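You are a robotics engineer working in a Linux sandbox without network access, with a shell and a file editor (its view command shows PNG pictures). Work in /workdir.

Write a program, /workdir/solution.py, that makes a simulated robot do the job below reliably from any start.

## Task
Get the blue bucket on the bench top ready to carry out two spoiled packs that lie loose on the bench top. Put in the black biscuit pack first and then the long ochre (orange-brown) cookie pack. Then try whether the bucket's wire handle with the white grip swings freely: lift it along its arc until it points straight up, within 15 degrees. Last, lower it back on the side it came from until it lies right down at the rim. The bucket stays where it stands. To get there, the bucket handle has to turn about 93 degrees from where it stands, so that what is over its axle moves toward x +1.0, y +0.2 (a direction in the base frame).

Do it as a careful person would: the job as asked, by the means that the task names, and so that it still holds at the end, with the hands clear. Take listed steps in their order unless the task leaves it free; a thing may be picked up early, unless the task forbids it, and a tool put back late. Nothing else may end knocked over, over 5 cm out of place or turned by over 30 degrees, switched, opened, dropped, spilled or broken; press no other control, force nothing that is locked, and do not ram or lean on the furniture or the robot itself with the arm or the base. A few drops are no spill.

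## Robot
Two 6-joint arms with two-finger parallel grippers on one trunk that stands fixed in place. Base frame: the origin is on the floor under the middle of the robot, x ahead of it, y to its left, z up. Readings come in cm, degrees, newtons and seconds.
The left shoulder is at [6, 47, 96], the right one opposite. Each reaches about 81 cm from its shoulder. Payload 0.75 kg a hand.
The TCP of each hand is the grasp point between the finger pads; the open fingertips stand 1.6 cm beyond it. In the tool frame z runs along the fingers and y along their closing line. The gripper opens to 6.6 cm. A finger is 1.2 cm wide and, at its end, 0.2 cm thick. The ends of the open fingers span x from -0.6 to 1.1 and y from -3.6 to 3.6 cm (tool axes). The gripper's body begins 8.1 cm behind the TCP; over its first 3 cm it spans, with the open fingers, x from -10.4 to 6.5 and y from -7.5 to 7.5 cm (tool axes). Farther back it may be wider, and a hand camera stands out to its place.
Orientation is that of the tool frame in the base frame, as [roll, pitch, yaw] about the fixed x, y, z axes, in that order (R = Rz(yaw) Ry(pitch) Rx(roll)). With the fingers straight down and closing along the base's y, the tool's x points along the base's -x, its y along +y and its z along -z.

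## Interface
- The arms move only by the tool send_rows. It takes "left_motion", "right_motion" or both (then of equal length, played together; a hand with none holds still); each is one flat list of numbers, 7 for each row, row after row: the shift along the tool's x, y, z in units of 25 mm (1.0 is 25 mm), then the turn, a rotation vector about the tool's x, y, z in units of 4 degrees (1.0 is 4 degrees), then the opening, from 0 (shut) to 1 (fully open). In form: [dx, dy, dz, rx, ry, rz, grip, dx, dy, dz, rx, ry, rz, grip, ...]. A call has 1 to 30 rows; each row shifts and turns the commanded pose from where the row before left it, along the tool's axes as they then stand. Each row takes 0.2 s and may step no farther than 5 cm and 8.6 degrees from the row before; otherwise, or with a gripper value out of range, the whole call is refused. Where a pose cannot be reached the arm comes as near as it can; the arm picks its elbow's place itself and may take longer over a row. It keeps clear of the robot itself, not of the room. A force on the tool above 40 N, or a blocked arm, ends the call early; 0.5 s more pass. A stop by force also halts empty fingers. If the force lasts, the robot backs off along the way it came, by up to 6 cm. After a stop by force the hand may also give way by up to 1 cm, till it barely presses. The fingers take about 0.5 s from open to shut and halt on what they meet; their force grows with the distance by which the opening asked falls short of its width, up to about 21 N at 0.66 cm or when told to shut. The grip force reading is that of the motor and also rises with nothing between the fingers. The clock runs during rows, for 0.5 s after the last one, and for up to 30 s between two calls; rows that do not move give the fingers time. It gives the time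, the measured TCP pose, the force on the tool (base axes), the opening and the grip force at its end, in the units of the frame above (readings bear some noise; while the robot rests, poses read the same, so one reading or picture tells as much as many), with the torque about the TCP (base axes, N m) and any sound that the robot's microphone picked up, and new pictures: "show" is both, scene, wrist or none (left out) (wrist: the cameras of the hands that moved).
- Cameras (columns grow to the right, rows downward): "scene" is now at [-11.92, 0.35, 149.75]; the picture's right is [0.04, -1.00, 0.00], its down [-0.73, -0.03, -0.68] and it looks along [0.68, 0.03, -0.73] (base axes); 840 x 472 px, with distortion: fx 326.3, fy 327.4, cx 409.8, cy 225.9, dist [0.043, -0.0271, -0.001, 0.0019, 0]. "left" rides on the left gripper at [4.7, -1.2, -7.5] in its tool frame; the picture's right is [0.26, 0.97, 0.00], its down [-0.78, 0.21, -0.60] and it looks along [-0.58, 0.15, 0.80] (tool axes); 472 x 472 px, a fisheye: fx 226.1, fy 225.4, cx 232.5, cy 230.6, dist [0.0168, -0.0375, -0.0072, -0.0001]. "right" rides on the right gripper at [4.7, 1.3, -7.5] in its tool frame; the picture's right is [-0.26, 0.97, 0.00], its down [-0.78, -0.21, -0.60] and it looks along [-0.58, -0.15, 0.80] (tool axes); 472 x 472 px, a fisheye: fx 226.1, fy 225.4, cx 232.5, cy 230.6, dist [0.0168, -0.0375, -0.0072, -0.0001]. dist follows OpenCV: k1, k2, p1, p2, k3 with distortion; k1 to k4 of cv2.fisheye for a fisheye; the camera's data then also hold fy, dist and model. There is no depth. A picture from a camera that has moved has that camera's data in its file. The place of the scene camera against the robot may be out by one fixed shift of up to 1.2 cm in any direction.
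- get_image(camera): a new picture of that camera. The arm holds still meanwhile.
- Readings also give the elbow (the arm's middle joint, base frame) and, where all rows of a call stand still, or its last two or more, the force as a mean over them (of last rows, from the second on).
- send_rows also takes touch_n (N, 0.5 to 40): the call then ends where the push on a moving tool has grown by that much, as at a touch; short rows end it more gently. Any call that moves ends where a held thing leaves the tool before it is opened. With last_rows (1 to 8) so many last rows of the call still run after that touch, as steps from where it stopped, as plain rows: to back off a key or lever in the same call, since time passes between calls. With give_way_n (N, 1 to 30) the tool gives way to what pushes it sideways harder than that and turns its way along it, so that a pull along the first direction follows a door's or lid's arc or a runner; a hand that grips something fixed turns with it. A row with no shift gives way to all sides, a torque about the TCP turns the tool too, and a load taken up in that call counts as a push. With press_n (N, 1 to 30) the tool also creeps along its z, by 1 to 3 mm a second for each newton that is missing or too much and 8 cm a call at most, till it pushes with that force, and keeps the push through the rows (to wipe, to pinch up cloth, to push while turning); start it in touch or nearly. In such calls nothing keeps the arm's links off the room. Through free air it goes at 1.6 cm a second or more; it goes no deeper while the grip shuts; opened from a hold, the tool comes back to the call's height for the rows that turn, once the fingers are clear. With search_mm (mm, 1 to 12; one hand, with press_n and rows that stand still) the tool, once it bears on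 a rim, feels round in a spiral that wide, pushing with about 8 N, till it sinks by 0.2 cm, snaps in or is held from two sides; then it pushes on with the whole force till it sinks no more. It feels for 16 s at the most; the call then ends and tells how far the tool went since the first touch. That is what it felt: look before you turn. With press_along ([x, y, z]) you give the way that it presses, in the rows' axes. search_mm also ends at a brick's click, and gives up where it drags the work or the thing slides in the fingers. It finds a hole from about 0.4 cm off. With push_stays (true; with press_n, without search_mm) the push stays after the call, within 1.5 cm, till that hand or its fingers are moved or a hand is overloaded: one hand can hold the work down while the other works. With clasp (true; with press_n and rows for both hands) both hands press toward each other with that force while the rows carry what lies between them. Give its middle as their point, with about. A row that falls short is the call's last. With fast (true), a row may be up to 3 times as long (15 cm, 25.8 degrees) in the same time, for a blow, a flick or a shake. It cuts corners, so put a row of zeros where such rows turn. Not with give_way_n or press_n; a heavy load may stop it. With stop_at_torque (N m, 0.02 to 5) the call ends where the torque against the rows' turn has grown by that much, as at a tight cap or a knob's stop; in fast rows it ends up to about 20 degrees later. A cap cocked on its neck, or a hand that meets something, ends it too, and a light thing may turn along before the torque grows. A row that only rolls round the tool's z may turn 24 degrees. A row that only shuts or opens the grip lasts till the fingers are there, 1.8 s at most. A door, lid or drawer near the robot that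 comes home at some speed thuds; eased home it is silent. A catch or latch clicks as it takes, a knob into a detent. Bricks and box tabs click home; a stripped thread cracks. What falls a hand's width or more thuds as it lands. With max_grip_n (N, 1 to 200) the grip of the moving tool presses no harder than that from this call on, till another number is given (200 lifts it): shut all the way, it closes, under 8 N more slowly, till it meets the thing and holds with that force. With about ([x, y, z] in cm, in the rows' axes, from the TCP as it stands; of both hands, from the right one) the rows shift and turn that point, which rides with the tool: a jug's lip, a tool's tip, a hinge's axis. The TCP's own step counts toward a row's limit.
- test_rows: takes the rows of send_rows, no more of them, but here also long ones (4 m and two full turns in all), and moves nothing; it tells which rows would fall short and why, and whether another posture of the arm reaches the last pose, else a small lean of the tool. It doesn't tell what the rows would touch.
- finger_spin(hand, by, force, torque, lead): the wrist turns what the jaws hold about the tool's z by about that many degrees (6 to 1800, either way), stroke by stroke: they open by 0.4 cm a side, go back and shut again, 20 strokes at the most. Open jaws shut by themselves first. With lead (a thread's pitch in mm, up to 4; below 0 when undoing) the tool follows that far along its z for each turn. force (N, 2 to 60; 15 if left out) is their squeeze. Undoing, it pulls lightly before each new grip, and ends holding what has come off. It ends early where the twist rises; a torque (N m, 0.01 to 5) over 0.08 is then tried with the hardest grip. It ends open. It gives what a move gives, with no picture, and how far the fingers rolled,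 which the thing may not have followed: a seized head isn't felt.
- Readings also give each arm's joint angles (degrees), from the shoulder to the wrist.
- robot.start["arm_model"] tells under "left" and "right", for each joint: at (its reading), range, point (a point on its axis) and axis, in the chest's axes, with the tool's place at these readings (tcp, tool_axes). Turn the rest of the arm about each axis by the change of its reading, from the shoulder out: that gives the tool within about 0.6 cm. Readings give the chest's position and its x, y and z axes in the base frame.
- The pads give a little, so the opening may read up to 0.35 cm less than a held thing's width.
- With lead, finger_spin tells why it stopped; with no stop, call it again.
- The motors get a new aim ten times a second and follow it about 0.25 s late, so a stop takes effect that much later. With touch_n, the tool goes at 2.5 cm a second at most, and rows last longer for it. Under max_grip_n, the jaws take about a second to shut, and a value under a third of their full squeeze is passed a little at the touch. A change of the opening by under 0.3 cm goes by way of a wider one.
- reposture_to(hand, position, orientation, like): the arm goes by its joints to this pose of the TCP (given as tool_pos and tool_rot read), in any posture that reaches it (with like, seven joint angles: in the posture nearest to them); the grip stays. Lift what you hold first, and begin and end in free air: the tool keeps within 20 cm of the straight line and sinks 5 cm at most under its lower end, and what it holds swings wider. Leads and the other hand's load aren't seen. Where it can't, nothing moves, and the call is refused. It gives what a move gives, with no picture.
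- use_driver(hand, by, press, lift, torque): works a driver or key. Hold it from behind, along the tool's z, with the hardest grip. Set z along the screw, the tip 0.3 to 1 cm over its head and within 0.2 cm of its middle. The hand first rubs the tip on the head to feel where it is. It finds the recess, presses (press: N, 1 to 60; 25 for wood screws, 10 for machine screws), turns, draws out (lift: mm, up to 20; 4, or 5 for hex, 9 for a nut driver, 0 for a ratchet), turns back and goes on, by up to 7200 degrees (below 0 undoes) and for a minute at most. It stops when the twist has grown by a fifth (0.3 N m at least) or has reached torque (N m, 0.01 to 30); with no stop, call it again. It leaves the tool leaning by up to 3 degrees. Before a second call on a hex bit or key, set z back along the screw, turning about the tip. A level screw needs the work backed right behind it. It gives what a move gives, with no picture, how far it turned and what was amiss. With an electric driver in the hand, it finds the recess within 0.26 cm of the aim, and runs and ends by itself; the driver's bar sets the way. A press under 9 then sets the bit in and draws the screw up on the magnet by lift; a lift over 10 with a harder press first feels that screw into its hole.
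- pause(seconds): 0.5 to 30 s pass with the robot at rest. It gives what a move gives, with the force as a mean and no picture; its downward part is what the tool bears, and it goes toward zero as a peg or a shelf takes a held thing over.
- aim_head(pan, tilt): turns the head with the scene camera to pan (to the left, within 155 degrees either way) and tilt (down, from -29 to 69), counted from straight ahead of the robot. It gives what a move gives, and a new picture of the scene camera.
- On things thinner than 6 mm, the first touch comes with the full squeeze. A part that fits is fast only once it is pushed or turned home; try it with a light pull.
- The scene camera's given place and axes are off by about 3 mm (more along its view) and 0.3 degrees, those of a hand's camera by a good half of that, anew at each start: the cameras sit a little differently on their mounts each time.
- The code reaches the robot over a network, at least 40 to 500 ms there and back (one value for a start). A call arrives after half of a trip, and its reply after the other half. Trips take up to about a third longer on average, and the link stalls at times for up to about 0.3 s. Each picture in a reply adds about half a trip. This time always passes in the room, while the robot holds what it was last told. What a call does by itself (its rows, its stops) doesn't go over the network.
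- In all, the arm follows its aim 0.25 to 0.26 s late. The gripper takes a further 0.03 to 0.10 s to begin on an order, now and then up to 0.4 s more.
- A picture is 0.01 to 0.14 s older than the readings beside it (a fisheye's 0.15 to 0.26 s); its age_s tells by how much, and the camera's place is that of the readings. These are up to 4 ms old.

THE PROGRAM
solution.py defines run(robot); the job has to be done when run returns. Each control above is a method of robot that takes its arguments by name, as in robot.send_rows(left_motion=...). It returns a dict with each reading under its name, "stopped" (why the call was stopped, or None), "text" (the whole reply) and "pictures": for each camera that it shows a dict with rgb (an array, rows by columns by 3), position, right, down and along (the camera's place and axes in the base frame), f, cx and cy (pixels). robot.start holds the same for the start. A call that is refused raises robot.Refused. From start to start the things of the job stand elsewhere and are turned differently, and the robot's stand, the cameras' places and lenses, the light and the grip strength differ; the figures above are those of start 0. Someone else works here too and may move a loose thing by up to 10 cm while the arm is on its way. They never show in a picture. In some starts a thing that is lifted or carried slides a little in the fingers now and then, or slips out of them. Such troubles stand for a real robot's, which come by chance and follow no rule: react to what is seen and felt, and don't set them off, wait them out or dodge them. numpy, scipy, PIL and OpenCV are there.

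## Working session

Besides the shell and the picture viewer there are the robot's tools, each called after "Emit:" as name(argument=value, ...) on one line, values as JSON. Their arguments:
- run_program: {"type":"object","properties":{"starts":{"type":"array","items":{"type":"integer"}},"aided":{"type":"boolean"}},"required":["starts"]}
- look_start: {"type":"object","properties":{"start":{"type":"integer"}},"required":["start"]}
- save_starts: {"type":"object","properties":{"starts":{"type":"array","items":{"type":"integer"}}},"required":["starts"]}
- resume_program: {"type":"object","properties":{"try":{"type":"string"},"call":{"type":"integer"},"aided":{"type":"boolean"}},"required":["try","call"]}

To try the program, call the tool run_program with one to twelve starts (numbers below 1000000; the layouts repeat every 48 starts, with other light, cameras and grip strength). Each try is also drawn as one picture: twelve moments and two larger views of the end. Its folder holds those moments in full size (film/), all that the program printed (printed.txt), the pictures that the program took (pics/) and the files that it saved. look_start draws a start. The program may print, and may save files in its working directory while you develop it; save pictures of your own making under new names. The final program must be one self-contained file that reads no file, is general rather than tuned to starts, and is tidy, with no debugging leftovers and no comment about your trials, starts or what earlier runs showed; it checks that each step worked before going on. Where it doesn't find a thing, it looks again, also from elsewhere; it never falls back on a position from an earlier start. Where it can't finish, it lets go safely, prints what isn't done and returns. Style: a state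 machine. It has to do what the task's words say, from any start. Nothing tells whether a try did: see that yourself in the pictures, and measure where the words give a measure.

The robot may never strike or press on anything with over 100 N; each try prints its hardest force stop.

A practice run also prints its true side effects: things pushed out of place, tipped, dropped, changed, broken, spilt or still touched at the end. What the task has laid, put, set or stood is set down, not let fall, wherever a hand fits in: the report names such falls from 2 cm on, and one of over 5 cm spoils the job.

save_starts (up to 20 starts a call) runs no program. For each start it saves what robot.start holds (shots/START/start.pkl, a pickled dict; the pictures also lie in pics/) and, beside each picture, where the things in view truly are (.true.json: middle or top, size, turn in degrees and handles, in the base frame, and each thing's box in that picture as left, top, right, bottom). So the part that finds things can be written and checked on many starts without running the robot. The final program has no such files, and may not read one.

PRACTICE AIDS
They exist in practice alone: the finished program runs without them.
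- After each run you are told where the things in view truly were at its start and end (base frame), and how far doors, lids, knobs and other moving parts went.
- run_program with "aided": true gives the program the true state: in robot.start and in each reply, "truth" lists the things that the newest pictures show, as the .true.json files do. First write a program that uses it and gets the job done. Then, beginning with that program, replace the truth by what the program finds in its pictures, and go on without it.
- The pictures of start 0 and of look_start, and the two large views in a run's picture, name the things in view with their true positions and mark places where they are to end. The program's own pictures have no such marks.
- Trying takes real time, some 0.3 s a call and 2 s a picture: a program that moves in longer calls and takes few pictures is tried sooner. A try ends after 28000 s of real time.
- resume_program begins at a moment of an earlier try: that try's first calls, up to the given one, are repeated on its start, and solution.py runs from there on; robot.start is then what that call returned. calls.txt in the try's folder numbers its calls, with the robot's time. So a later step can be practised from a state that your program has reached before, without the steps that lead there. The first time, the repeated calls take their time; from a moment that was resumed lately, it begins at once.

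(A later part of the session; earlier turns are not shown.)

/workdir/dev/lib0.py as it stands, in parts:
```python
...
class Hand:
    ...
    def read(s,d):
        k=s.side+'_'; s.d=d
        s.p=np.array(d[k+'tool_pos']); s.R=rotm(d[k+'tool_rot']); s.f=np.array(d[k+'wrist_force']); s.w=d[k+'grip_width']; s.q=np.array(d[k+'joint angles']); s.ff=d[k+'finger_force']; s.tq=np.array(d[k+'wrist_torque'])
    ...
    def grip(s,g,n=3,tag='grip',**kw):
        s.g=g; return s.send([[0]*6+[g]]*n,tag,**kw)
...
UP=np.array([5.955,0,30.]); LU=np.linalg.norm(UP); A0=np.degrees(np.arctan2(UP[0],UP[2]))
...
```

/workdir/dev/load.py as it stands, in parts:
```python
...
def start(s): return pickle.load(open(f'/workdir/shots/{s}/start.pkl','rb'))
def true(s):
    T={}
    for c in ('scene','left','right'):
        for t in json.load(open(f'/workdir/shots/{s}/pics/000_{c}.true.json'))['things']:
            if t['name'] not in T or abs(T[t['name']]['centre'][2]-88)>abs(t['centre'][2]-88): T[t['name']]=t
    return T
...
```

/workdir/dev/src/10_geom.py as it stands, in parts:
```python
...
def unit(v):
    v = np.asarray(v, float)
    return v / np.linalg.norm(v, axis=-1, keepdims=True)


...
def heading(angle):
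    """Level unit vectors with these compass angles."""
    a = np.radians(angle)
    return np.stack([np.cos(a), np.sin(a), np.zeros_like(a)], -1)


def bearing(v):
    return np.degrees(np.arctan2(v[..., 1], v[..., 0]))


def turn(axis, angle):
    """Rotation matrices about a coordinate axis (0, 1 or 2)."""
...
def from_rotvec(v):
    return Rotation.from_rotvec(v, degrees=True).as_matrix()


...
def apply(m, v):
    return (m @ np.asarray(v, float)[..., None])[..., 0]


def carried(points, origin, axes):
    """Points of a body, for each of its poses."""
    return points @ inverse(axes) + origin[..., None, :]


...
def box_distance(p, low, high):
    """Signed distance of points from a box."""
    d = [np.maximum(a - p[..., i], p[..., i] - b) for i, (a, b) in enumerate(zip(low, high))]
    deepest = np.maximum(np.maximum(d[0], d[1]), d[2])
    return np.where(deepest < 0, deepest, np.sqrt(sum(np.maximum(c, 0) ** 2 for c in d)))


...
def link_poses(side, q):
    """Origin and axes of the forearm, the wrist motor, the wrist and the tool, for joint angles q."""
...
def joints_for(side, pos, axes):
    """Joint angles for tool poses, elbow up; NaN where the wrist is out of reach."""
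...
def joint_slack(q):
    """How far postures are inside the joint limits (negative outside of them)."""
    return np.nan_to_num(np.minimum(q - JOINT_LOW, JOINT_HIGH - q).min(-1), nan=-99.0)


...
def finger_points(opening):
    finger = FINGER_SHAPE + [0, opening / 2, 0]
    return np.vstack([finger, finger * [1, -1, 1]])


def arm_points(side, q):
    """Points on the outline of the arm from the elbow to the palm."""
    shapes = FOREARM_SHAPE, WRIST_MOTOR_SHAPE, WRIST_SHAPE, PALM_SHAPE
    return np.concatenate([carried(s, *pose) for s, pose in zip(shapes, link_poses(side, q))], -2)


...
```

```bash
cd /workdir && python3 - <<'E'
exec(open('dev/load.py').read())
for s in range(36):
    T=true(s)
    f=[t for n,t in T.items() if 'carton' in n]
    print(s,[(t['name'][13:],t.get('pivot'),t.get('axis')) for t in f], T['cookie pack']['centre'],T['cookie pack']['yaw'])
print(start(0)['text'][:1500])
E
cat runs/004_start2/printed.txt | cut -c1-260 | head -60
```

```text
0 [('left flap', [68.7, -37.0, 104.8], [0.0, -1.0, 0.0])] [47.7, 33.9, 88.3] -48.0
1 [('left flap', [58.7, -42.0, 104.8], [0.0, -1.0, 0.0])] [41.9, 25.4, 88.3] -83.0
2 [('left flap', [63.7, -47.0, 104.8], [0.0, -1.0, 0.0])] [38.6, 35.4, 88.3] -156.0
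3 [('left flap', [58.7, -42.0, 104.8], [0.0, -1.0, 0.0])] [40.0, 37.6, 88.3] 33.0
4 [('left flap', [58.7, -42.0, 104.8], [0.0, -1.0, 0.0])] [36.8, 22.3, 88.3] 88.0
5 [('left flap', [63.7, -42.0, 104.8], [0.0, -1.0, 0.0])] [45.5, 26.5, 88.3] -7.0
6 [('left flap', [63.7, -37.0, 104.8], [0.0, -1.0, 0.0])] [36.6, 43.0, 88.3] 169.0
7 [('left flap', [58.7, -42.0, 104.8], [0.0, -1.0, 0.0])] [33.2, 27.0, 88.3] 35.0
8 [('left flap', [63.7, -32.0, 104.8], [0.0, -1.0, 0.0])] [33.5, 25.6, 88.3] 96.0
9 [('left flap', [58.7, -42.0, 104.8], [0.0, -1.0, 0.0])] [33.1, 28.3, 88.3] -106.0
10 [('left flap', [63.7, -47.0, 104.8], [0.0, -1.0, 0.0])] [44.3, 28.6, 88.3] -153.0
11 [('left flap', [63.7, -57.0, 104.8], [0.0, -1.0, 0.0])] [41.6, 25.6, 88.3] 75.0
12 [('left flap', [58.7, -42.0, 104.8], [0.0, -1.0, 0.0])] [41.9, 30.6, 88.3] -138.0
13 [('left flap', [63.7, -47.0, 104.8], [0.0, -1.0, 0.0])] [47.2, 22.0, 88.3] -24.0
14 [('left flap', [58.7, -37.0, 104.8], [0.0, -1.0, 0.0])] [40.3, 35.0, 88.3] 132.0
15 [('left flap', [58.7, -32.0, 104.8], [0.0, -1.0, 0.0])] [44.1, 39.5, 88.3] 77.0
16 [('left flap', [58.7, -37.0, 104.8], [0.0, -1.0, 0.0])] [30.6, 32.2, 88.3] 135.0
17 [('left flap', [63.7, -47.0, 104.8], [0.0, -1.0, 0.0])] [45.6, 25.2, 88.3] 53.0
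18 [('left flap', [58.7, -32.0, 104.8], [0.0, -1.0, 0.0])] [40.8, 33.2, 88.3] -155.0
19 [('left flap', [63.7, -37.0, 104.8], [0.0, -1.0, 0.0])] [34.9, 30.3, 88.3] -102.0
20 [('left flap', [58.7, -42.0, 104.8], [0.0, -1.0, 0.0])] [44.1, 25.7, 88.3] -57.0
21 [('left flap', [58.7, -52.0, 104.8], [0.0, -1.0, 0.0])] [41.4, 20.7, 88.3] 138.0
22 [('left flap', [63.7, -32.0, 104.8], [0.0, -1.0, 0.0])] [48.8, 46.9, 88.3] -2.0
23 [('left flap', [63.7, -37.0, 104.8], [0.0, -1.0, 0.0])] [47.3, 42.8, 88.3] -49.0
24 [('left flap', [63.7, -37.0, 104.8], [0.0, -1.0, 0.0])] [50.0, 38.8, 88.3] 108.0
25 [('left flap', [63.7, -47.0, 104.8], [0.0, -1.0, 0.0])] [39.3, 29.0, 88.3] -58.0
26 [('left flap', [68.7, -37.0, 104.8], [0.0, -1.0, 0.0])] [49.1, 40.7, 88.3] 0.0
27 [('left flap', [58.7, -32.0, 104.8], [0.0, -1.0, 0.0])] [36.0, 50.4, 88.3] 47.0
28 [('left flap', [58.7, -37.0, 104.8], [0.0, -1.0, 0.0])] [34.7, 42.0, 88.3] -118.0
29 [('left flap', [58.7, -37.0, 104.8], [0.0, -1.0, 0.0])] [36.6, 33.3, 88.3] 176.0
30 [('left flap', [58.7, -32.0, 104.8], [0.0, -1.0, 0.0])] [46.9, 38.4, 88.3] -92.0
31 [('left flap', [58.7, -32.0, 104.8], [0.0, -1.0, 0.0])] [33.3, 48.3, 88.3] 104.0
32 [('left flap', [58.7, -32.0, 104.8], [0.0, -1.0, 0.0])] [39.5, 35.6, 88.3] -128.0
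33 [('left flap', [63.7, -42.0, 104.8], [0.0, -1.0, 0.0])] [37.6, 27.7, 88.3] 61.0
34 [('left flap', [58.7, -42.0, 104.8], [0.0, -1.0, 0.0])] [37.2, 22.8, 88.3] -56.0
35 [('left flap', [58.7, -42.0, 104.8], [0.0, -1.0, 0.0])] [30.5, 38.5, 88.3] -10.0
t: 0.0
left_tool_pos: [30.01, 46.97, 115.81]
left_tool_rot: [179.9, -0.4, 180.0]
left_wrist_force: [0.8, 0.8, 0.0]
left_wrist_torque: [0.0, -0.06, 0.02]
left_grip_width: 6.6
left_finger_force: 0.1
left_joint angles: [0.1, -19.3, 0.0, 90.8, -0.1, 108.9, 0.1]
left_elbow: [1.7, 47.01, 126.3]
right_tool_pos: [30.09, -47.0, 115.83]
right_tool_rot: [-179.9, -0.3, -179.8]
right_wrist_force: [0.7, -0.3, 0.5]
right_wrist_torque: [-0.03, 0.04, 0.05]
right_grip_width: 6.6
right_finger_force: 0.0
right_joint angles: [0.1, -19.2, 0.0, 90.7, -0.1, 108.8, -0.2]
right_elbow: [1.71, -46.99, 126.32]
chest position: [-0.02, 0.01, 96.0]
chest axes: [[1.0, 0.0, 0.0], [0.0, 1.0, 0.0], [0.0, 0.0, 1.0]]
head pan, tilt: [2.3, 47.0]
 right t 2.8 p [ 31.34 -41.71 106.96] err [-0.06 -0.11  0.26] rerr [ 0.26 -0.37 -0.4 ] f [3.6 0.6 6.6] tq [-0.02  0.27 -0.04] w 6.59 0.1 q [ 11.7 -19.2   0.  107.9   0.1  90.9 -49.9]  
 right t 4.8 p [ 31.29 -41.41  97.29] err [-0.11  0.19  0.59] rerr [ 0.25 -0.59 -0.  ] f [1.5 1.4 6.5] tq [ 0.03  0.25 -0.07] w 6.59 0.0 q [ 12.4 -16.6   0.  124.5   0.1  71.5 -49.7]  
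 right t 6.1 p [ 31.34 -41.62  97.14] err [-0.17  0.17  0.44] rerr [ 0.25 -0.59 -0.  ] f [2.3 0.6 7.5] tq [ 0.01  0.32 -0.05] w 6.59 0.1 q [ 11.9 -16.5   0.  124.7   0.1  71.2 -50.1]  
 right t 8.3 p [ 31.57 -41.69  92.11] err [0.06 0.1  0.41] rerr [ 0.21 -0.68 -0.  ] f [1.8 1.  6.3] tq [-0.02  0.31 -0.06] w 6.59 0.1 q [ 11.6 -12.    0.  130.9   0.1  60.4 -50.4]  
grip right t 10.2 p [ 31.5  -41.79  91.97] err [-0.01  0.    0.27] rerr [ 0.03 -0.58 -0.1 ] f [-0.2  0.5  4. ] tq [-0.04  0.03  0.03] w 2.04 25.2 q [ 11.7 -11.9   0.  131.1  -0.2  60.3 -50.2]  
 right t 12.3 p [ 31.32 -41.87  95.9 ] err [-0.19 -0.08 -0.8 ] rerr [-0.5   1.4  -0.21] f [  0.    1.2 -10.7] tq [ 0.   -0.31 -0.02] w 2.07 25.4 q [ 11.6 -14.4   0.  125.2  -0.2  70.6 -50.2]  
     {'centre': [31.0, -41.8, 92.6], 'corners': [[35.5, -35.2, 95.9], [34.3, -34.7, 88.9], [26.8, -48.6, 89.3], [27.7, -48.9, 94.2]], 'top_z': 97.1}
 right t 14.5 p [ 31.46 -41.68 110.91] err [-0.05  0.11 -0.79] rerr [-0.33  0.86 -0.2 ] f [ -5.   -1.  -10.6] tq [ 0.03 -0.24 -0.02] w 2.04 25.2 q [ 11.9 -17.5   0.   98.9  -0.2  99.5 -49.9]  
     {'centre': [31.2, -41.6, 107.6], 'corners': [[35.7, -35.0, 110.9], [34.4, -34.4, 104.0], [27.0, -48.4, 104.3], [27.9, -48.7, 109.2]], 'top_z': 112.1}
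 right t 17.8 p [ 28.34 -16.39 128.41] err [-0.18  0.   -0.59] rerr [-1.27  0.12 -0.21] f [ -5.1  -9.5 -14.3] tq [-0.25  0.23  0.02] w 2.04 25.4 q [ 54.5 -17.1   0.   77.   -1.3  71.    0.6]  
     {'centre': [29.2, -13.7, 126.4], 'corners': [[34.0, -9.6, 128.5], [33.3, -7.0, 129.9], [24.7, -20.2, 123.0], [25.0, -20.4, 123.0]], 'top_z': 134.6}
 right t 20.3 p [ 39.85  -0.55 126.02] err [-0.15  0.25 -0.98] rerr [-1.73  0.57  0.09] f [-11.6 -15.  -14.6] tq [-0.32  0.28 -0.01] w 2.04 25.8 q [54.2 12.1  0.  55.5 -0.9 50.7  0.2]  
     {'centre': [40.8, 2.4, 124.6], 'corners': [[45.1, 6.9, 127.6], [42.6, 8.2, 127.8], [36.4, -2.0, 121.6], [38.9, -3.4, 121.5]], 'top_z': 133.1}
 right t 23.4 p [ 39.79  -0.58 117.87] err [-0.21  0.22 -0.13] rerr [-0.42 -0.25  0.31] f [2.4 2.4 5.8] tq [0.05 0.04 0.05] w 2.07 25.5 q [54.1 13.8  0.  62.6 -0.5 53.6  0. ]  
     {'centre': [40.5, 2.0, 115.8], 'corners': [[45.4, 6.2, 117.9], [44.6, 8.8, 119.3], [36.1, -4.5, 112.4], [36.4, -4.7, 112.4]], 'top_z': 124.0}
 right t 25.7 p [ 39.87  -0.81 111.37] err [-0.13 -0.01 -0.63] rerr [-0.93  0.07  0.01] f [-13.8 -17.9 -13.5] tq [ 0.25 -0.18 -0.02] w 2.07 25.7 q [53.9 21.9  0.  55.9 -0.6 68.   0.1]  
     {'centre': [40.4, 1.2, 108.7], 'corners': [[45.3, 8.3, 109.9], [45.0, 8.4, 109.9], [35.4, -5.7, 107.5], [35.7, -5.9, 107.5]], 'top_z': 115.8}
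grip right t 28.3 p [ 39.97  -0.83 111.5 ] err [-0.03 -0.03 -0.5 ] rerr [-1.11 -0.01 -0.  ] f [-10.4 -13.3  -9.9] tq [ 0.32 -0.09  0.  ] w 6.59 0.2 q [53.9 22.2  0.  55.3 -0.8 68.4  0.1]  
force: 0.2
right_joint angles: [53.9, 22.2, 0.0, 55.3, -0.8, 68.4, 0.1]
right_elbow: [15.89, -33.4, 121.49]
right joints allow a turn about the tool's z of: [170.0, -170.0]
chest position: [-0.0, -0.0, 96.0]
chest axes: [[1.0, 0.0, 0.0], [0.0, 1.0, 0.0], [0.0, 0.0, 1.0]]
head pan, tilt: [-3.7, 44.7]
     {'centre': [40.8, 1.0, 89.1], 'corners': [[46.7, 6.2, 86.4], [46.2, 6.8, 89.2], [35.0, -4.3, 87.8], [35.5, -4.8, 89.8]], 'top_z': 93.0}
 right t 30.0 p [ 40.27  -0.25 117.88] err [ 0.27  0.55 -2.12] rerr [-2.65  1.11 -0.1 ] f [ 8.6 10.1  4.7] tq [-0.2   0.24  0.02] w 6.59 0.1 q [54.  17.   0.  56.6 -0.9 59.   0.2]  
     {'centre': [40.8, 1.0, 89.1], 'corners': [[46.7, 6.2, 86.4], [46.2, 6.8, 89.2], [35.0, -4.3, 87.8], [35.5, -4.8, 89.8]], 'top_z': 93.0}
 right t 34.3 p [ 30.38 -46.83 115.81] err [ 0.38  0.17 -0.19] rerr [-0.1  0.3  0.3] f [10.7  0.2  8.5] tq [-0.07 -0.28 -0.03] w 6.59 0.1 q [  0.5 -18.7   0.   90.4  -0.1 108.7   0. ]  
 left t 37.1 p [ 33.95  33.4  106.75] err [-0.08  0.03  0.45] rerr [ 0.15 -0.59 -0.  ] f [1.3 0.  7.7] tq [0.13 0.42 0.  ] w 6.59 0.0 q [26.2 -9.5  0.  99.2 -0.4 89.9 50.1]  
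 left t 39.1 p [34.03 33.32 96.87] err [-0.   -0.05  0.57] rerr [ 0.19 -0.68 -0.2 ] f [ 1.8 -1.5  6.6] tq [0.11 0.36 0.02] w 6.59 0.2 q [ 26.3  -6.3   0.  115.   -0.5  70.8  50.2]  
 left t 40.4 p [34.04 33.34 96.71] err [ 0.01 -0.07  0.41] rerr [ 0.24 -0.55 -0.2 ] f [ 0.8 -1.8  5.3] tq [0.13 0.38 0.  ] w 6.59 0.0 q [ 26.3  -6.2   0.  115.2  -0.5  70.5  50.2]  
 left t 42.6 p [34.23 33.32 91.78] err [ 0.2  -0.09  0.48] rerr [ 0.28 -0.64 -0.2 ] f [ 0.9 -2.4  6.8] tq [0.1  0.42 0.06] w 6.59 0.0 q [ 26.2  -2.    0.  120.7  -0.5  60.8  50.2]  
grip left t 49.1 p [34.22 33.43 91.55] err [0.19 0.02 0.25] rerr [ 0.16 -0.37  0.1 ] f [-4.   1.8  2.8] tq [-0.11 -0.2   0.08] w 0.18 9.3 q [ 25.8  -1.7   0.  120.9  -0.3  60.6  50. ]  
 left t 51.2 p [33.96 33.56 95.3 ] err [-0.07  0.15 -1.  ] rerr [0.95 1.3  0.09] f [  1.    0.2 -10.1] tq [-0.2  -0.4  -0.01] w 0.18 8.6 q [ 25.8  -4.2   0.  115.9  -0.3  70.   50. ]  
     {'centre': [36.6, 36.3, 90.6], 'corners': [[45.3, 34.9, 89.0], [42.6, 41.2, 87.2], [28.9, 39.2, 92.4], [29.7, 32.9, 95.2]], 'top_z': 95.8}
 left t 53.4 p [ 33.98  33.32 110.53] err [-0.05 -0.09 -0.77] rerr [0.7  0.64 0.1 ] f [ -3.6   2.6 -10.3] tq [-0.17 -0.33 -0.07] w 0.18 8.0 q [26.2 -8.   0.  90.4 -0.3 98.5 50.2]  
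     {'centre': [35.3, 34.6, 104.5], 'corners': [[43.1, 34.1, 102.1], [43.0, 37.5, 101.4], [27.3, 35.4, 106.9], [28.2, 30.6, 106.6]], 'top_z': 112.0}
 left t 58.5 p [ 28.25  15.57 127.4 ] err [ 0.22 -0.46 -1.6 ] rerr [2.3  1.24 0.45] f [ 1.9 -0.4 -7.9] tq [0.21 0.17 0.04] w 0.18 8.3 q [ 55.2 -16.    0.   77.4  -1.1  71.1   0.8]  
     {'centre': [31.9, 13.0, 121.9], 'corners': [[37.9, 8.9, 117.5], [30.6, 21.2, 121.1], [26.4, 19.0, 120.3], [33.5, 4.9, 122.7]], 'top_z': 126.7}
 left t 61.0 p [ 39.76  -0.64 126.02] err [-0.24  0.16 -0.98] rerr [ 1.68  0.44 -0.17] f [-11.4  15.7 -14. ] tq [0.49 0.26 0.01] w 0.18 8.1 q [54.8 14.5  0.  52.1 -0.4 51.6 -0.3]  
     {'centre': [43.3, -4.7, 121.4], 'corners': [[49.3, -9.8, 118.2], [42.3, 3.2, 118.8], [38.1, 2.2, 124.2], [44.6, -12.5, 123.9]], 'top_z': 125.1}
 left t 64.0 p [ 39.92  -0.76 118.04] err [-0.08  0.04  0.04] rerr [ 0.2  -0.64 -0.15] f [-1.7  3.4  0.6] tq [-0.34 -0.28  0.01] w 0.18 7.9 q [54.7 16.4  0.  58.8 -0.4 54.4 -0.3]  
     {'centre': [43.0, -3.7, 112.3], 'corners': [[47.8, -11.1, 112.7], [41.9, 4.7, 111.7], [37.6, 2.5, 111.0], [44.4, -11.8, 112.8]], 'top_z': 117.3}
 left t 65.8 p [ 40.08  -0.99 115.44] err [ 0.08 -0.19  7.44] rerr [-9.29 -7.32 -0.33] f [  8.2 -13.3   7.1] tq [ 0.37  0.17 -0.01] w 0.0 0.0 q [54.7 18.2  0.  59.3 -0.4 55.8 -0.3] stopped in row 4 (left hand): the held thing left the tool; the commanded pose 
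     {'centre': [37.6, -4.1, 93.2], 'corners': [[45.8, -5.9, 94.5], [32.3, 1.1, 90.9], [29.9, -1.9, 91.9], [43.1, -9.6, 95.3]], 'top_z': 100.4}
grip left t 68.5 p [ 40.07  -1.   115.52] err [ 0.07 -0.2   7.52] rerr [-9.45 -7.27 -0.36] f [ 3.  -4.3  0.7] tq [0.2  0.08 0.03] w 6.55 0.1 q [54.7 18.1  0.  59.3 -0.3 55.7 -0.3]  
r_force: 0.1
right_joint angles: [0.3, -19.2, 0.0, 90.8, 0.0, 108.9, 0.1]
right_elbow: [1.8, -47.01, 126.29]
left joints allow a turn about the tool's z of: [170.0, -170.0]
chest position: [-0.0, -0.0, 96.0]
chest axes: [[1.0, 0.0, 0.0], [0.0, 1.0, 0.0], [0.0, 0.0, 1.0]]
head pan, tilt: [-3.7, 44.7]
     {'centre': [36.6, -4.9, 92.8], 'corners': [[44.0, -8.2, 95.1], [35.4, 1.3, 87.8], [29.6, -1.4, 90.6], [39.8, -11.5, 95.3]], 'top_z': 99.8}
 left t 70.5 p [ 38.72   1.14 126.13] err [-1.28  1.94  6.13] rerr [-8.3  -6.47 -0.3 ] f [-0.9 -2.9 -5.1] tq [0.37 0.25 0.07] w 6.55 0.1 q [54.5 10.3  0.  57.3  0.1 51.8 -0.7]  
     {'centre': [36.6, -4.9, 92.8], 'corners': [[44.0, -8.2, 95.1], [35.4, 1.3, 87.8], [29.6, -1.4, 90.6], [39.8, -11.5, 95.3]], 'top_z': 99.8}
 left t 75.0 p [ 30.34  47.69 114.24] err [ 0.34  0.69 -1.76] rerr [-11.23  -7.94  -0.08] f [10.7  1.   8.2] tq [ 0.11 -0.39  0.11] w 6.55 0.0 q [-12.  -24.2   0.   99.   12.8  99.4  -9.4]  
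```

```bash
cd /workdir && cat > dev/src/20_things.py <<'E'


# ---------------------------------------------------------------- the things on the bench

@dataclass(frozen=True, eq=False)
class Box:
    centre: np.ndarray
    axes: np.ndarray
    size: np.ndarray

    @classmethod
    def between(cls, low, high):
        return cls((np.array(low) + high) / 2, np.eye(3), np.array(high, float) - low)

    def distance(self, p):
        return box_distance((p - self.centre) @ self.axes, -self.size / 2, self.size / 2)


# What stands at the back of the bench and beside it, from the middle of the carton's front foot.
FIXTURES = (Box.between((0, -12.2, 0), (36, 12.2, 20)),                                          # carton
            Box(np.array([-4.7, 0, 23.4]), turn(1, 38.0), np.array([11.8, 24.4, 0.6])),          # its front flap
            Box(np.array([18, 16.1, 24.7]), turn(0, 51.0), np.array([36, 12.3, 0.6])),           # its left flap
            Box.between((-12, -90, -40), (50, -24, 70)),                                         # shelf
            Box.between((13, 22, 0), (45, 82, 32)),                                              # rack and bottle
            Box.between((-5.5, 57, 0), (13, 93, 4.5)),                                           # cloth and tray
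            Box.between((2, 81, 0), (40, 135, 23)))                                              # till
BENCH_FRONT, BENCH_RIGHT = -36.7, -26.0

FLOOR_Z, AXLE_Z, RIM_Z = BENCH_Z + 0.6, BENCH_Z + 24.5, BENCH_Z + 26.5
FOOT_RADIUS, WALL_SLOPE, RIM_RADIUS, WIRE_RADIUS = 10.3, 0.11, 13.8, 14.55
REST_LIFT = -3.0


@dataclass(frozen=True, eq=False)
class Bucket:
    """Its foot's middle, and the bearing of the side on which the handle rests."""
    foot: np.ndarray
    yaw: float

    @property
    def axle(self):
        return self.foot + (AXLE_Z - BENCH_Z) * UP

    def handle_axes(self, lift):
        """Towards the grip, along the axle and the way the grip moves, with the handle lifted from level."""
        return turn(2, self.yaw) @ turn(1, -np.asarray(lift, float))

    def wire(self, along, lift):
        """The point of the wire that lies this many degrees from the middle of the grip."""
        return self.axle + apply(self.handle_axes(lift), WIRE_RADIUS * heading(along))

    def polar(self, p):
        return np.hypot(p[..., 0] - self.foot[0], p[..., 1] - self.foot[1]), p[..., 2]

    def outside(self, p):
        """Distance from the bucket taken as a solid, without the handle."""
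        r, z = self.polar(p)
        over = z - RIM_Z
        wall = r - FOOT_RADIUS - WALL_SLOPE * (np.minimum(z, RIM_Z) - BENCH_Z)
        body = np.hypot(np.maximum(wall, 0), np.maximum(over, 0)) + np.minimum(np.maximum(wall, over), 0)
        return np.minimum(body, np.hypot(r - RIM_RADIUS + 0.5, over + 0.55) - 0.55)

    def inside(self, p):
        """Distance from the wall and the rim for what is in the bucket or over it."""
        r, z = self.polar(p)
        over = z - RIM_Z
        wall = FOOT_RADIUS - 0.35 + WALL_SLOPE * (np.minimum(z, RIM_Z) - BENCH_Z) - r
        return np.hypot(np.maximum(wall, 0), np.maximum(over, 0)) + np.minimum(np.maximum(wall, over), 0)


@dataclass(frozen=True)
class Kind:
    name: str
    length: float
    thickness: float
    width: float


BLACK = Kind("black biscuit pack", 16.0, 4.5, 7.5)
OCHRE = Kind("ochre cookie pack", 17.4, 5.6, 6.7)


@dataclass(frozen=True, eq=False)
class Pack:
    """Its axes run along its length, its thickness and its width."""
    kind: Kind
    centre: np.ndarray
    axes: np.ndarray

    @classmethod
    def on_edge(cls, kind, x, y, yaw):
        return cls(kind, np.array([x, y, BENCH_Z + kind.width / 2]), turn(2, yaw))

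    @property
    def box(self):
        return Box(self.centre, self.axes, np.array([self.kind.length, self.kind.thickness, self.kind.width]))

    def outline(self):
        """Points on the wrapper: a rounded body and a crimped fin at each end."""
        k = self.kind
        ring = heading(np.arange(22.5, 360, 45))[:, [2, 0, 1]] * [0, k.thickness / 1.9, k.width / 1.9]
        body = [ring + [x, 0, 0] for x in np.linspace(-1, 1, 5) * (k.length / 2 - 1.6)]
        fins = [[(x * k.length / 2, 0, z * k.width / 2.3) for x in (-1, 1) for z in (-1, 0, 1)]]
        return self.centre + np.vstack(body + fins) @ self.axes.T

    def seen_from(self, origin, axes):
        return Pack(self.kind, (self.centre - origin) @ axes, axes.T @ self.axes)

    def moved_to(self, origin, axes):
        return Pack(self.kind, origin + axes @ self.centre, axes @ self.axes)


@dataclass(frozen=True, eq=False)
class World:
    """What the arms have to keep off."""
    bucket: Bucket
    carton: np.ndarray
    packs: tuple = ()

    def without(self, kind):
        return replace(self, packs=tuple(p for p in self.packs if p.kind is not kind))

    def around(self, p):
        """Distance from all but the bench top and the bucket, less a margin for where the fixtures stand."""
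        d = [box.distance(p - self.carton) - 1.0 for box in FIXTURES] + [k.box.distance(p) for k in self.packs]
        return np.min(d, 0)

    def clearance(self, p):
        r, z = self.bucket.polar(p)
        handle = np.hypot(r - WIRE_RADIUS, z - AXLE_Z + 0.5) - 1.0
        return np.min([self.around(p), self.bucket.outside(p), handle], 0)

    def on_bench(self, p):
        """How far points lie within the front and the right edge of the bench top."""
        return np.minimum(p[..., 0] - self.carton[0] - BENCH_FRONT, p[..., 1] - self.carton[1] - BENCH_RIGHT)
E
cat > dev/src/40_plan.py <<'E'


# ---------------------------------------------------------------- planning

def search(cost, guess, spread, rounds=20, count=96):
    """The cheapest vector that a cloud of trials finds as it drifts and shrinks, and its cost."""
    rng = np.random.default_rng(0)
    best = mean = np.asarray(guess, float)
    cov = np.diag(np.broadcast_to(spread, mean.shape) ** 2.0)
    for _ in range(rounds):
        trials = rng.multivariate_normal(mean, cov, count, method="eigh")
        trials[0] = best
        costs = np.nan_to_num(cost(trials), nan=1e6)
        elite = trials[np.argsort(costs)[:count // 6]]
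        cov = 0.4 * cov + 0.6 * (elite - mean).T @ (elite - mean) / len(elite)
        best, mean = elite[0], elite.mean(0)
    return best, costs.min()


def short_of(value, wanted):
    return np.maximum(wanted - value, 0)


def tightness(gap):
    """A cost that sets in gently at a gap of 2.5 cm and steeply at 1 cm."""
    return 0.6 * short_of(gap, 2.5) + 5 * short_of(gap, 1.0)


def hand_points(side, q, opening, held=None):
    """Points on the fingers and on what they hold."""
    shape = finger_points(opening)
    return carried(shape if held is None else np.vstack([shape, held.outline()]), *tool_pose(side, q))


def self_gap(side, q):
    """How far the palm keeps from the arm's own forearm and shoulder."""
    forearm, _, _, tool = link_poses(side, q)
    palm = carried(PALM_SHAPE, *tool)
    along_arm = (palm - forearm[0][..., None, :]) @ forearm[1]
    to_forearm = np.hypot(np.hypot(along_arm[..., 0], along_arm[..., 1]), short_of(FOREARM, along_arm[..., 2])) - 4.0
    to_shoulder = np.linalg.norm((palm - SHOULDER[side])[..., :2], axis=-1) - 12.0
    return np.minimum(to_forearm, to_shoulder).min(-1)


def free_gap(world, side, q, opening=FULL_OPENING, held=None):
    """The least gap round the arm in the open. Only the fingers and their load may come down to the bench."""
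    arm, hand = arm_points(side, q), hand_points(side, q, opening, held)
    gaps = (world.clearance(np.concatenate([arm, hand], -2)).min(-1), self_gap(side, q) + 2.0,
            arm[..., 2].min(-1) - BENCH_Z, joint_slack(q) * 5 + 4.0)
    return np.min(gaps, 0)


def bucket_gap(world, side, q, held=None):
    """The least gap round the arm as it reaches into the bucket. What it holds may brush the wall."""
    arm, bucket = arm_points(side, q), world.bucket
    links, palm = arm[..., :-len(PALM_SHAPE), :], arm[..., -len(PALM_SHAPE):, :]
    fingers = hand_points(side, q, FULL_OPENING)
    gaps = [np.maximum(bucket.inside(links), bucket.outside(links)).min(-1), bucket.inside(palm).min(-1),
            bucket.inside(fingers).min(-1), fingers[..., 2].min(-1) - FLOOR_Z + 1.5,
            world.around(arm[..., ::3, :]).min(-1), self_gap(side, q) + 2.0, joint_slack(q) * 5 + 4.0]
    if held is not None:
        load = carried(held.outline(), *tool_pose(side, q))
        gaps.append((bucket.inside(load) + np.interp(load[..., 2], (FLOOR_Z + 8, RIM_Z - 4), (1.5, -0.8))).min(-1))
    return np.min(gaps, 0)


def between(a, b, count):
    """Postures from a to b."""
    share = np.linspace(0, 1, count)[:, None]
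    return a[..., None, :] * (1 - share) + b[..., None, :] * share


def straight(side, q, shift, count=6):
    """Postures that shift the tool along a straight line."""
    pos, axes = tool_pose(side, q)
    return joints_for(side, between(pos, pos + shift, count), axes[..., None, :, :])


def plan_transit(world, side, start, goal, opening=FULL_OPENING, held=None):
    """Postures that lead through the open from one posture to another, or None."""
    def gaps(path):
        low = hand_points(side, path, opening, held)[..., 2].min(-1) - BENCH_Z
        return np.minimum(free_gap(world, side, path, opening, held), low)

    def through(via, count):
        return np.concatenate([between(start + 0 * via, via, count), between(via, goal + 0 * via, count)], -2)

    def cost(via):
        length = np.linalg.norm(via - start, axis=-1) + np.linalg.norm(via - goal, axis=-1)
        lack = short_of(gaps(through(via, 9)), 4.0)
        return 3 * lack.max(-1) + lack.mean(-1) + 0.01 * length

    needed = min(gaps(np.array([start, goal])).min() - 0.4, 3.0)
    if gaps(between(start, goal, 40)).min() >= needed:
        return np.array([start, goal])
    middle = (start + goal) / 2
    drawn_in = np.concatenate([middle[:1], [-25.0, 75.0], middle[3:]])
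    best = None
    for guess in (middle, drawn_in):
        via, _ = search(cost, guess, (15, 15, 15, 25, 20, 25), rounds=7, count=42)
        gap = gaps(through(via, 30)).min()
        if best is None or gap > best[0]:
            best = gap, np.array([start, via, goal])
        if gap >= needed:
            break
    return best[1] if best[0] >= min(needed, 1.5) else None


@dataclass(frozen=True)
class Hold:
    """A way to take a pack across its thickness: how far from its middle, and how steeply to its length."""
    offset: float
    slope: float
    camera_down: bool = True

    def tool_pose(self, pack, end, lean=0.0):
        outward = end * pack.axes[:, 0]
        up = from_rotvec(lean * outward) @ pack.axes[:, 2]
        s, c = np.sin(np.radians(self.slope)), np.cos(np.radians(self.slope))
        z, x = -c * outward - s * up, (s * outward - c * up) * (1 if self.camera_down else -1)
        return pack.centre + self.offset * outward, np.column_stack([x, np.cross(z, x), z])

    def held(self, kind):
        pack = Pack.on_edge(kind, 0, 0, 0)
        return pack.seen_from(*self.tool_pose(pack, 1))


def deepest_posture(world, side, held, floor):
    """The posture that brings a held pack lowest in the bucket, and the height of the pack's middle then."""
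    def cost(q):
        pos, axes = tool_pose(side, q)
        sunk = short_of(carried(held.outline(), pos, axes)[..., 2].min(-1), floor)
        return (pos + axes @ held.centre)[..., 2] + 5 * sunk + tightness(bucket_gap(world, side, q, held))

    toward = unit((world.bucket.foot - SHOULDER[side]) * [1, 1, 0])
    reach = min(np.linalg.norm((world.bucket.foot - SHOULDER[side])[:2]) - 6, 54)
    axes = turn(2, bearing(toward)) @ turn(1, 160.0)
    guess = joints_for(side, SHOULDER[side] + reach * toward + 24 * UP + HAND_LENGTH * axes[:, 2], axes)
    found = [search(cost, np.append(guess[:5], twist), (2, 4, 6, 8, 8, 25), rounds=30) for twist in (0, -110, 110)]
    return min(found, key=lambda f: f[1])


def way_out(world, side, q, held):
    """Postures that draw the hand and its load out of the bucket."""
    def lowest(p):
        return hand_points(side, p, FULL_OPENING, held)[..., 2].min(-1)

    path = [q]
    while lowest(path[-1]) < RIM_Z + 4:
        last, level = path[-1], lowest(path[-1]) + 2.0
        q, _ = search(lambda p: 3 * short_of(lowest(p), level) + tightness(bucket_gap(world, side, p, held))
                      + 0.01 * (((p - last) * (2, 1, 1, 1, 1, 0.6)) ** 2).sum(-1),
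                      last, (1, 3, 4, 3, 4, 4), rounds=10, count=60)
        if len(path) > 30:
            return None
        path.append(q)
    return np.array(path)
E
cat > dev/tw.py <<'E'
exec(open('/workdir/dev/load.py').read())
import time
def world(s):
    T=true(s); b=T['bucket']; f=[t for n,t in T.items() if 'carton' in n][0]['pivot']
    P=tuple(Pack.on_edge(k,*T[n]['centre'][:2],T[n]['yaw']) for k,n in ((BLACK,'chocolate biscuit pack'),(OCHRE,'cookie pack')))
    return World(Bucket(np.array([*b['centre'][:2],85.]),b['yaw']-90),np.array([f[0],f[1],85.]),P)
E
cat > dev/t1.py <<'E'
exec(open('/workdir/dev/tw.py').read())
q=np.array([20,10,70,30,60,40.]); print(joints_for('left',*tool_pose('left',q)))
for D in (50,56,60,63,65,67):
    W=World(Bucket(np.array([6+D*.707,-47+D*.707,85.]),0),np.array([100,-47,85.]))
    print(D)
    for h in (Hold(0,90),Hold(4,90),Hold(4,65),Hold(5,45),Hold(5,30),Hold(5,45,False)):
        t=time.time(); held=h.held(BLACK); q,c=deepest_posture(W,'right',held,FLOOR_Z); t1=time.time()-t
        p=held.moved_to(*tool_pose('right',q)); path=way_out(W,'right',q,held)
        print('  ',h,'cost %.1f com %.1f low %.1f gap %.1f elev %.0f'%(c-FLOOR_Z,p.centre[2]-FLOOR_Z,p.outline()[:,2].min()-FLOOR_Z,bucket_gap(W,'right',q,held),np.degrees(np.arcsin(abs(p.axes[2,0])))),q.round(),None if path is None else (len(path),bucket_gap(W,'right',path,held).min().round(1)),'%.1f %.1f'%(t1,time.time()-t-t1))
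E
python3 dev/t1.py
```

```text
[20. 10. 70. 30. 60. 40.]
50
   Hold(offset=0, slope=90, camera_down=True) cost 5.8 com 4.9 low 1.2 gap 1.0 elev 0 [  45.   33.   72.   -0.   75. -149.] (15, np.float64(1.0)) 0.8 1.0
   Hold(offset=4, slope=90, camera_down=True) cost 5.4 com 4.5 low 0.0 gap 1.0 elev 8 [ 45.  33.  72.   3.  67. 163.] (16, np.float64(1.0)) 0.8 1.1
   Hold(offset=4, slope=65, camera_down=True) cost 6.1 com 5.2 low -0.0 gap 1.0 elev 15 [ 44.  23.  86.   0.  61. -10.] (13, np.float64(1.0)) 0.8 0.8
   Hold(offset=5, slope=45, camera_down=True) cost 7.6 com 7.6 low 0.0 gap 2.5 elev 46 [ 48.  21.  83.  -2.  51. 108.] (16, np.float64(2.5)) 0.8 0.9
   Hold(offset=5, slope=30, camera_down=True) cost 7.8 com 7.8 low -0.0 gap 2.5 elev 55 [ 43.  18.  86.  -4.  51. -91.] (15, np.float64(2.5)) 0.7 0.8
   Hold(offset=5, slope=45, camera_down=False) cost 8.0 com 8.0 low 0.0 gap 2.6 elev 56 [ 46.  15.  90.  -3.  45. -46.] (16, np.float64(2.5)) 1.0 0.9
56
   Hold(offset=0, slope=90, camera_down=True) cost 8.4 com 7.5 low 3.3 gap 1.0 elev 5 [44. 34. 65.  0. 76.  8.] (14, np.float64(1.0)) 0.8 0.9
   Hold(offset=4, slope=90, camera_down=True) cost 8.3 com 7.4 low 2.8 gap 1.0 elev 9 [ 47.  36.  61.   2.  72. 128.] (14, np.float64(1.0)) 0.8 0.8
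   Hold(offset=4, slope=65, camera_down=True) cost 6.9 com 6.0 low 0.0 gap 1.0 elev 21 [ 44.  34.  65.  -0.  77. -10.] (13, np.float64(1.0)) 0.8 0.7
   Hold(offset=5, slope=45, camera_down=True) cost 7.6 com 7.4 low 0.0 gap 2.3 elev 43 [48. 32. 64.  3. 61. 88.] (15, np.float64(2.3)) 0.7 0.8
   Hold(offset=5, slope=30, camera_down=True) cost 7.8 com 7.8 low 0.0 gap 2.5 elev 55 [  42.   31.   65.    3.   58. -107.] (15, np.float64(2.4)) 0.7 0.8
   Hold(offset=5, slope=45, camera_down=False) cost 8.0 com 8.0 low 0.0 gap 2.5 elev 57 [45. 30. 67. -0. 53. 51.] (15, np.float64(2.5)) 0.8 0.8
60
   Hold(offset=0, slope=90, camera_down=True) cost 7.0 com 3.9 low 0.0 gap 0.6 elev 1 [ 44.  46.  51.  -0.  74. -82.] (13, np.float64(0.6)) 0.8 0.7
   Hold(offset=4, slope=90, camera_down=True) cost 7.0 com 4.0 low 0.0 gap 0.6 elev 3 [ 44.  46.  51.   0.  81. -10.] (10, np.float64(0.6)) 0.8 0.5
   Hold(offset=4, slope=65, camera_down=True) cost 8.4 com 7.5 low 1.7 gap 1.0 elev 20 [ 44.  43.  47.  -0.  85. -10.] (11, np.float64(1.0)) 0.8 0.6
   Hold(offset=5, slope=45, camera_down=True) cost 7.6 com 6.8 low 0.0 gap 1.1 elev 30 [45. 37. 57.  1. 70.  7.] (11, np.float64(1.0)) 0.8 0.6
   Hold(offset=5, slope=30, camera_down=True) cost 8.0 com 7.9 low 0.0 gap 2.3 elev 53 [46. 41. 47.  0. 70. 90.] (16, np.float64(2.3)) 0.8 0.9
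   Hold(offset=5, slope=45, camera_down=False) cost 8.1 com 8.1 low 0.0 gap 2.5 elev 55 [ 45.  38.  52.  -0.  65. -53.] (16, np.float64(2.5)) 0.7 0.9
63
   Hold(offset=0, slope=90, camera_down=True) cost 7.8 com 4.8 low -0.0 gap 0.6 elev 11 [44. 49. 43.  1. 77. -6.] (14, np.float64(0.6)) 0.8 0.7
   Hold(offset=4, slope=90, camera_down=True) cost 8.0 com 4.7 low 0.0 gap 0.6 elev 8 [44. 56. 31. 19. 83. 51.] (10, np.float64(0.6)) 0.8 0.5
   Hold(offset=4, slope=65, camera_down=True) cost 8.2 com 4.8 low 0.0 gap 0.6 elev 10 [44. 49. 43.  2. 72. 18.] (10, np.float64(0.6)) 0.7 0.6
   Hold(offset=5, slope=45, camera_down=True) cost 8.1 com 7.2 low 0.4 gap 1.0 elev 31 [44. 47. 39. -0. 80. -9.] (11, np.float64(1.0)) 0.7 0.6
   Hold(offset=5, slope=30, camera_down=True) cost 8.3 com 7.7 low 0.0 gap 1.5 elev 42 [47. 45. 41.  1. 73. 42.] (12, np.float64(1.3)) 0.7 0.7
   Hold(offset=5, slope=45, camera_down=False) cost 8.4 com 8.4 low -0.0 gap 2.5 elev 63 [ 44.  45.  38.  -0.  71. -34.] (16, np.float64(2.5)) 0.8 0.8
65
   Hold(offset=0, slope=90, camera_down=True) cost 7.4 com 3.8 low 0.0 gap 0.5 elev 0 [ 44.  58.  29.  -1.  74. -87.] (11, np.float64(0.5)) 0.7 0.6
   Hold(offset=4, slope=90, camera_down=True) cost 7.4 com 3.7 low 0.0 gap 0.5 elev 0 [ 44.  58.  29.  -1.  74. -87.] (10, np.float64(0.5)) 0.7 0.5
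   Hold(offset=4, slope=65, camera_down=True) cost 8.0 com 5.0 low 0.0 gap 0.6 elev 12 [44. 58. 25.  0. 85. -5.] (10, np.float64(0.6)) 0.7 0.6
   Hold(offset=5, slope=45, camera_down=True) cost 9.4 com 8.5 low 1.9 gap 1.0 elev 27 [45. 54. 24.  0. 85.  0.] (11, np.float64(0.8)) 0.7 0.5
   Hold(offset=5, slope=30, camera_down=True) cost 8.5 com 7.6 low 0.0 gap 1.0 elev 39 [45. 50. 32. -0. 78. -0.] (11, np.float64(1.0)) 0.7 0.6
   Hold(offset=5, slope=45, camera_down=False) cost 8.6 com 8.2 low 0.0 gap 1.8 elev 64 [ 43.  46.  38.  -0.  65. -36.] (16, np.float64(1.8)) 0.7 0.9
67
   Hold(offset=0, slope=90, camera_down=True) cost 8.4 com 3.7 low 0.0 gap 0.3 elev 0 [ 45.  59.  29.  -6.  64. -78.] (8, np.float64(0.3)) 0.7 0.4
   Hold(offset=4, slope=90, camera_down=True) cost 8.5 com 3.5 low 0.0 gap 0.3 elev 0 [43. 58. 35. 24. 59. 47.] (7, np.float64(0.3)) 0.8 0.4
   Hold(offset=4, slope=65, camera_down=True) cost 8.2 com 4.0 low 0.0 gap 0.4 elev 3 [45. 59. 28. -1. 72.  3.] (8, np.float64(0.4)) 0.7 0.4
   Hold(offset=5, slope=45, camera_down=True) cost 10.2 com 6.4 low 0.2 gap 0.5 elev 24 [45. 58. 21. -0. 79. -1.] (9, np.float64(0.4)) 0.8 0.5
   Hold(offset=5, slope=30, camera_down=True) cost 10.4 com 8.5 low 1.3 gap 0.8 elev 35 [45. 55. 22. -1. 77. -8.] (9, np.float64(0.7)) 0.8 0.5
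   Hold(offset=5, slope=45, camera_down=False) cost 8.9 com 8.3 low 0.0 gap 1.5 elev 69 [ 44.  53.  25.   0.  70. -28.] (15, np.float64(1.5)) 0.7 0.8
```

```bash
cd /workdir && python3 - <<'E'
p='dev/src/40_plan.py'; s=open(p).read()
old=s[s.index("    links, palm = arm["):s.index("            world.around(arm[..., ::3")]
new='''    links, palm = arm[..., :-len(PALM_SHAPE), :], arm[..., -len(PALM_SHAPE):, :]
    fingers = hand_points(side, q, FULL_OPENING)
    over_rim = bucket.inside(links) + 3 * short_of(RIM_RADIUS + 1.5, bucket.polar(links)[0])
    gaps = [over_rim.min(-1), bucket.inside(palm).min(-1),
            bucket.inside(fingers).min(-1), fingers[..., 2].min(-1) - FLOOR_Z + 1.5,
'''
s=s.replace(old,new); open(p,'w').write(s)
E
sed -i 's/for D in (50,56,60,63,65,67)/for D in (50,54,57,60,63,65,67)/' dev/t1.py; python3 dev/t1.py | sed 's/np.float64//; s/Hold//; s/camera_down=//'
```

```text
[20. 10. 70. 30. 60. 40.]
50
   (offset=0, slope=90, True) cost 6.0 com 5.1 low 1.4 gap 1.0 elev 0 [  45.   32.   72.   -0.   75. -130.] (15, (1.0)) 0.7 0.8
   (offset=4, slope=90, True) cost 5.6 com 4.7 low 0.0 gap 1.0 elev 10 [ 45.  32.  72.   6.  68. 143.] (16, (1.0)) 0.8 0.8
   (offset=4, slope=65, True) cost 6.1 com 5.2 low 0.0 gap 1.0 elev 15 [ 44.  23.  86.   0.  61. -11.] (12, (1.0)) 0.7 0.6
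   (offset=5, slope=45, True) cost 7.6 com 7.6 low 0.0 gap 2.5 elev 46 [ 48.  21.  83.  -2.  51. 108.] (16, (2.5)) 0.7 1.0
   (offset=5, slope=30, True) cost 7.8 com 7.8 low -0.0 gap 2.5 elev 55 [ 43.  18.  86.  -4.  51. -91.] (15, (2.5)) 0.7 0.8
   (offset=5, slope=45, False) cost 8.0 com 8.0 low 0.0 gap 2.6 elev 56 [ 46.  15.  90.  -3.  45. -46.] (16, (2.5)) 0.7 0.8
54
   (offset=0, slope=90, True) cost 7.9 com 7.0 low 3.3 gap 1.0 elev 0 [ 44.  33.  67.   0.  79. -45.] (14, (1.0)) 0.7 0.8
   (offset=4, slope=90, True) cost 7.5 com 6.6 low 1.8 gap 1.0 elev 11 [ 46.  36.  61.   8.  75. 128.] (15, (1.0)) 0.7 0.8
   (offset=4, slope=65, True) cost 6.6 com 5.7 low 0.0 gap 1.0 elev 19 [ 44.  30.  73.  -0.  71. -10.] (12, (1.0)) 0.7 0.6
   (offset=5, slope=45, True) cost 7.6 com 7.6 low 0.0 gap 2.5 elev 45 [47. 28. 71.  3. 56. 98.] (16, (2.5)) 0.7 0.8
   (offset=5, slope=30, True) cost 7.8 com 7.8 low 0.0 gap 2.5 elev 55 [ 44.  26.  73.  -4.  55. -91.] (16, (2.4)) 0.7 0.9
   (offset=5, slope=45, False) cost 7.9 com 7.9 low 0.0 gap 2.5 elev 56 [ 45.  23.  79.   1.  47. -55.] (16, (2.5)) 0.7 0.9
57
   (offset=0, slope=90, True) cost 8.8 com 7.9 low 3.6 gap 1.0 elev 5 [44. 35. 62.  0. 78.  9.] (14, (1.0)) 0.7 1.0
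   (offset=4, slope=90, True) cost 8.9 com 8.0 low 3.4 gap 1.0 elev 7 [ 47.  38.  57.   1.  74. 124.] (14, (1.0)) 0.7 0.8
   (offset=4, slope=65, True) cost 7.3 com 6.4 low 0.3 gap 1.0 elev 23 [45. 36. 60.  0. 82.  2.] (13, (1.0)) 0.8 0.7
   (offset=5, slope=45, True) cost 7.6 com 7.4 low 0.0 gap 2.1 elev 40 [48. 35. 60.  2. 65. 82.] (15, (2.1)) 0.7 0.8
   (offset=5, slope=30, True) cost 7.8 com 7.8 low 0.0 gap 2.5 elev 55 [  43.   33.   61.    1.   60. -102.] (15, (2.4)) 0.8 0.9
   (offset=5, slope=45, False) cost 7.9 com 7.9 low 0.0 gap 2.5 elev 55 [45. 30. 68. -0. 54. 54.] (15, (2.5)) 0.8 1.0
60
   (offset=0, slope=90, True) cost 9.7 com 8.8 low 4.1 gap 1.0 elev 10 [45. 39. 53.  0. 77. -2.] (14, (1.0)) 0.7 0.8
   (offset=4, slope=90, True) cost 10.2 com 9.3 low 4.9 gap 1.0 elev 6 [ 47.  42.  48.   0.  74. 110.] (13, (1.0)) 0.7 0.7
   (offset=4, slope=65, True) cost 8.5 com 7.6 low 2.0 gap 1.0 elev 19 [45. 42. 48. -0. 84. -1.] (11, (1.0)) 0.8 0.6
   (offset=5, slope=45, True) cost 7.6 com 6.8 low 0.0 gap 1.1 elev 30 [45. 37. 57.  0. 70.  5.] (10, (1.1)) 0.9 0.7
   (offset=5, slope=30, True) cost 8.0 com 7.8 low 0.0 gap 2.1 elev 52 [ 43.  39.  51.   0.  65. -90.] (15, (2.1)) 0.8 1.2
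   (offset=5, slope=45, False) cost 8.1 com 8.1 low 0.0 gap 2.5 elev 55 [ 45.  39.  51.  -0.  65. -53.] (16, (2.5)) 1.0 0.9
63
   (offset=0, slope=90, True) cost 10.9 com 10.0 low 4.7 gap 1.0 elev 16 [45. 45. 41.  0. 78.  1.] (13, (1.0)) 0.7 0.8
   (offset=4, slope=90, True) cost 11.7 com 10.8 low 6.8 gap 1.0 elev 3 [ 44.  47.  37.  -0.  73. -97.] (12, (1.0)) 0.8 0.6
   (offset=4, slope=65, True) cost 10.1 com 9.2 low 4.4 gap 1.0 elev 12 [45. 47. 37.  0. 83. -1.] (10, (1.0)) 0.7 0.5
   (offset=5, slope=45, True) cost 8.3 com 7.4 low 0.4 gap 1.0 elev 32 [45. 47. 36. -0. 83. -2.] (12, (1.0)) 0.8 0.7
   (offset=5, slope=30, True) cost 8.3 com 7.5 low 0.0 gap 1.2 elev 40 [47. 42. 46. -0. 68. 38.] (11, (1.2)) 0.7 0.6
   (offset=5, slope=45, False) cost 8.4 com 8.3 low 0.0 gap 2.3 elev 63 [ 43.  43.  43.   1.  67. -39.] (16, (2.3)) 0.7 0.8
65
   (offset=0, slope=90, True) cost 11.7 com 10.8 low 4.8 gap 1.0 elev 22 [45. 49. 34.  0. 75. -4.] (13, (1.0)) 0.7 0.6
   (offset=4, slope=90, True) cost 13.1 com 12.2 low 8.4 gap 1.0 elev 2 [ 43.  50.  30.   2.  70. -98.] (10, (1.0)) 0.7 0.5
   (offset=4, slope=65, True) cost 11.5 com 10.6 low 6.5 gap 1.0 elev 4 [ 44.  49.  34.  -0.  76. -10.] (8, (1.0)) 0.7 0.4
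   (offset=5, slope=45, True) cost 9.9 com 9.0 low 2.5 gap 1.0 elev 26 [45. 52. 26.  0. 83.  1.] (10, (0.8)) 0.7 0.5
   (offset=5, slope=30, True) cost 8.6 com 7.7 low 0.2 gap 1.0 elev 38 [45. 49. 34.  0. 76. -5.] (11, (1.0)) 0.7 0.6
   (offset=5, slope=45, False) cost 8.7 com 8.5 low 0.0 gap 2.2 elev 70 [ 44.  49.  30.  -0.  73. -17.] (16, (2.2)) 0.7 0.9
67
   (offset=0, slope=90, True) cost 12.9 com 12.0 low 5.1 gap 1.0 elev 31 [45. 49. 34. -0. 67.  1.] (12, (1.0)) 0.7 0.6
   (offset=4, slope=90, True) cost 14.6 com 13.7 low 10.1 gap 1.0 elev 1 [ 44.  55.  22.  -0.  68. -89.] (8, (1.0)) 0.7 0.4
   (offset=4, slope=65, True) cost 13.2 com 12.2 low 8.3 gap 1.0 elev 2 [45. 55. 22.  0. 77.  7.] (7, (0.9)) 0.7 0.3
   (offset=5, slope=45, True) cost 11.7 com 10.8 low 4.3 gap 1.0 elev 35 [ 44.  55.  21.   0.  68. -90.] (8, (1.0)) 0.7 0.4
   (offset=5, slope=30, True) cost 10.7 com 8.9 low 1.8 gap 0.8 elev 34 [45. 55. 21.  0. 78.  0.] (11, (0.6)) 0.7 0.5
   (offset=5, slope=45, False) cost 9.0 com 8.5 low 0.0 gap 1.7 elev 78 [45. 49. 32.  0. 65. -8.] (15, (1.7)) 0.7 0.8
```

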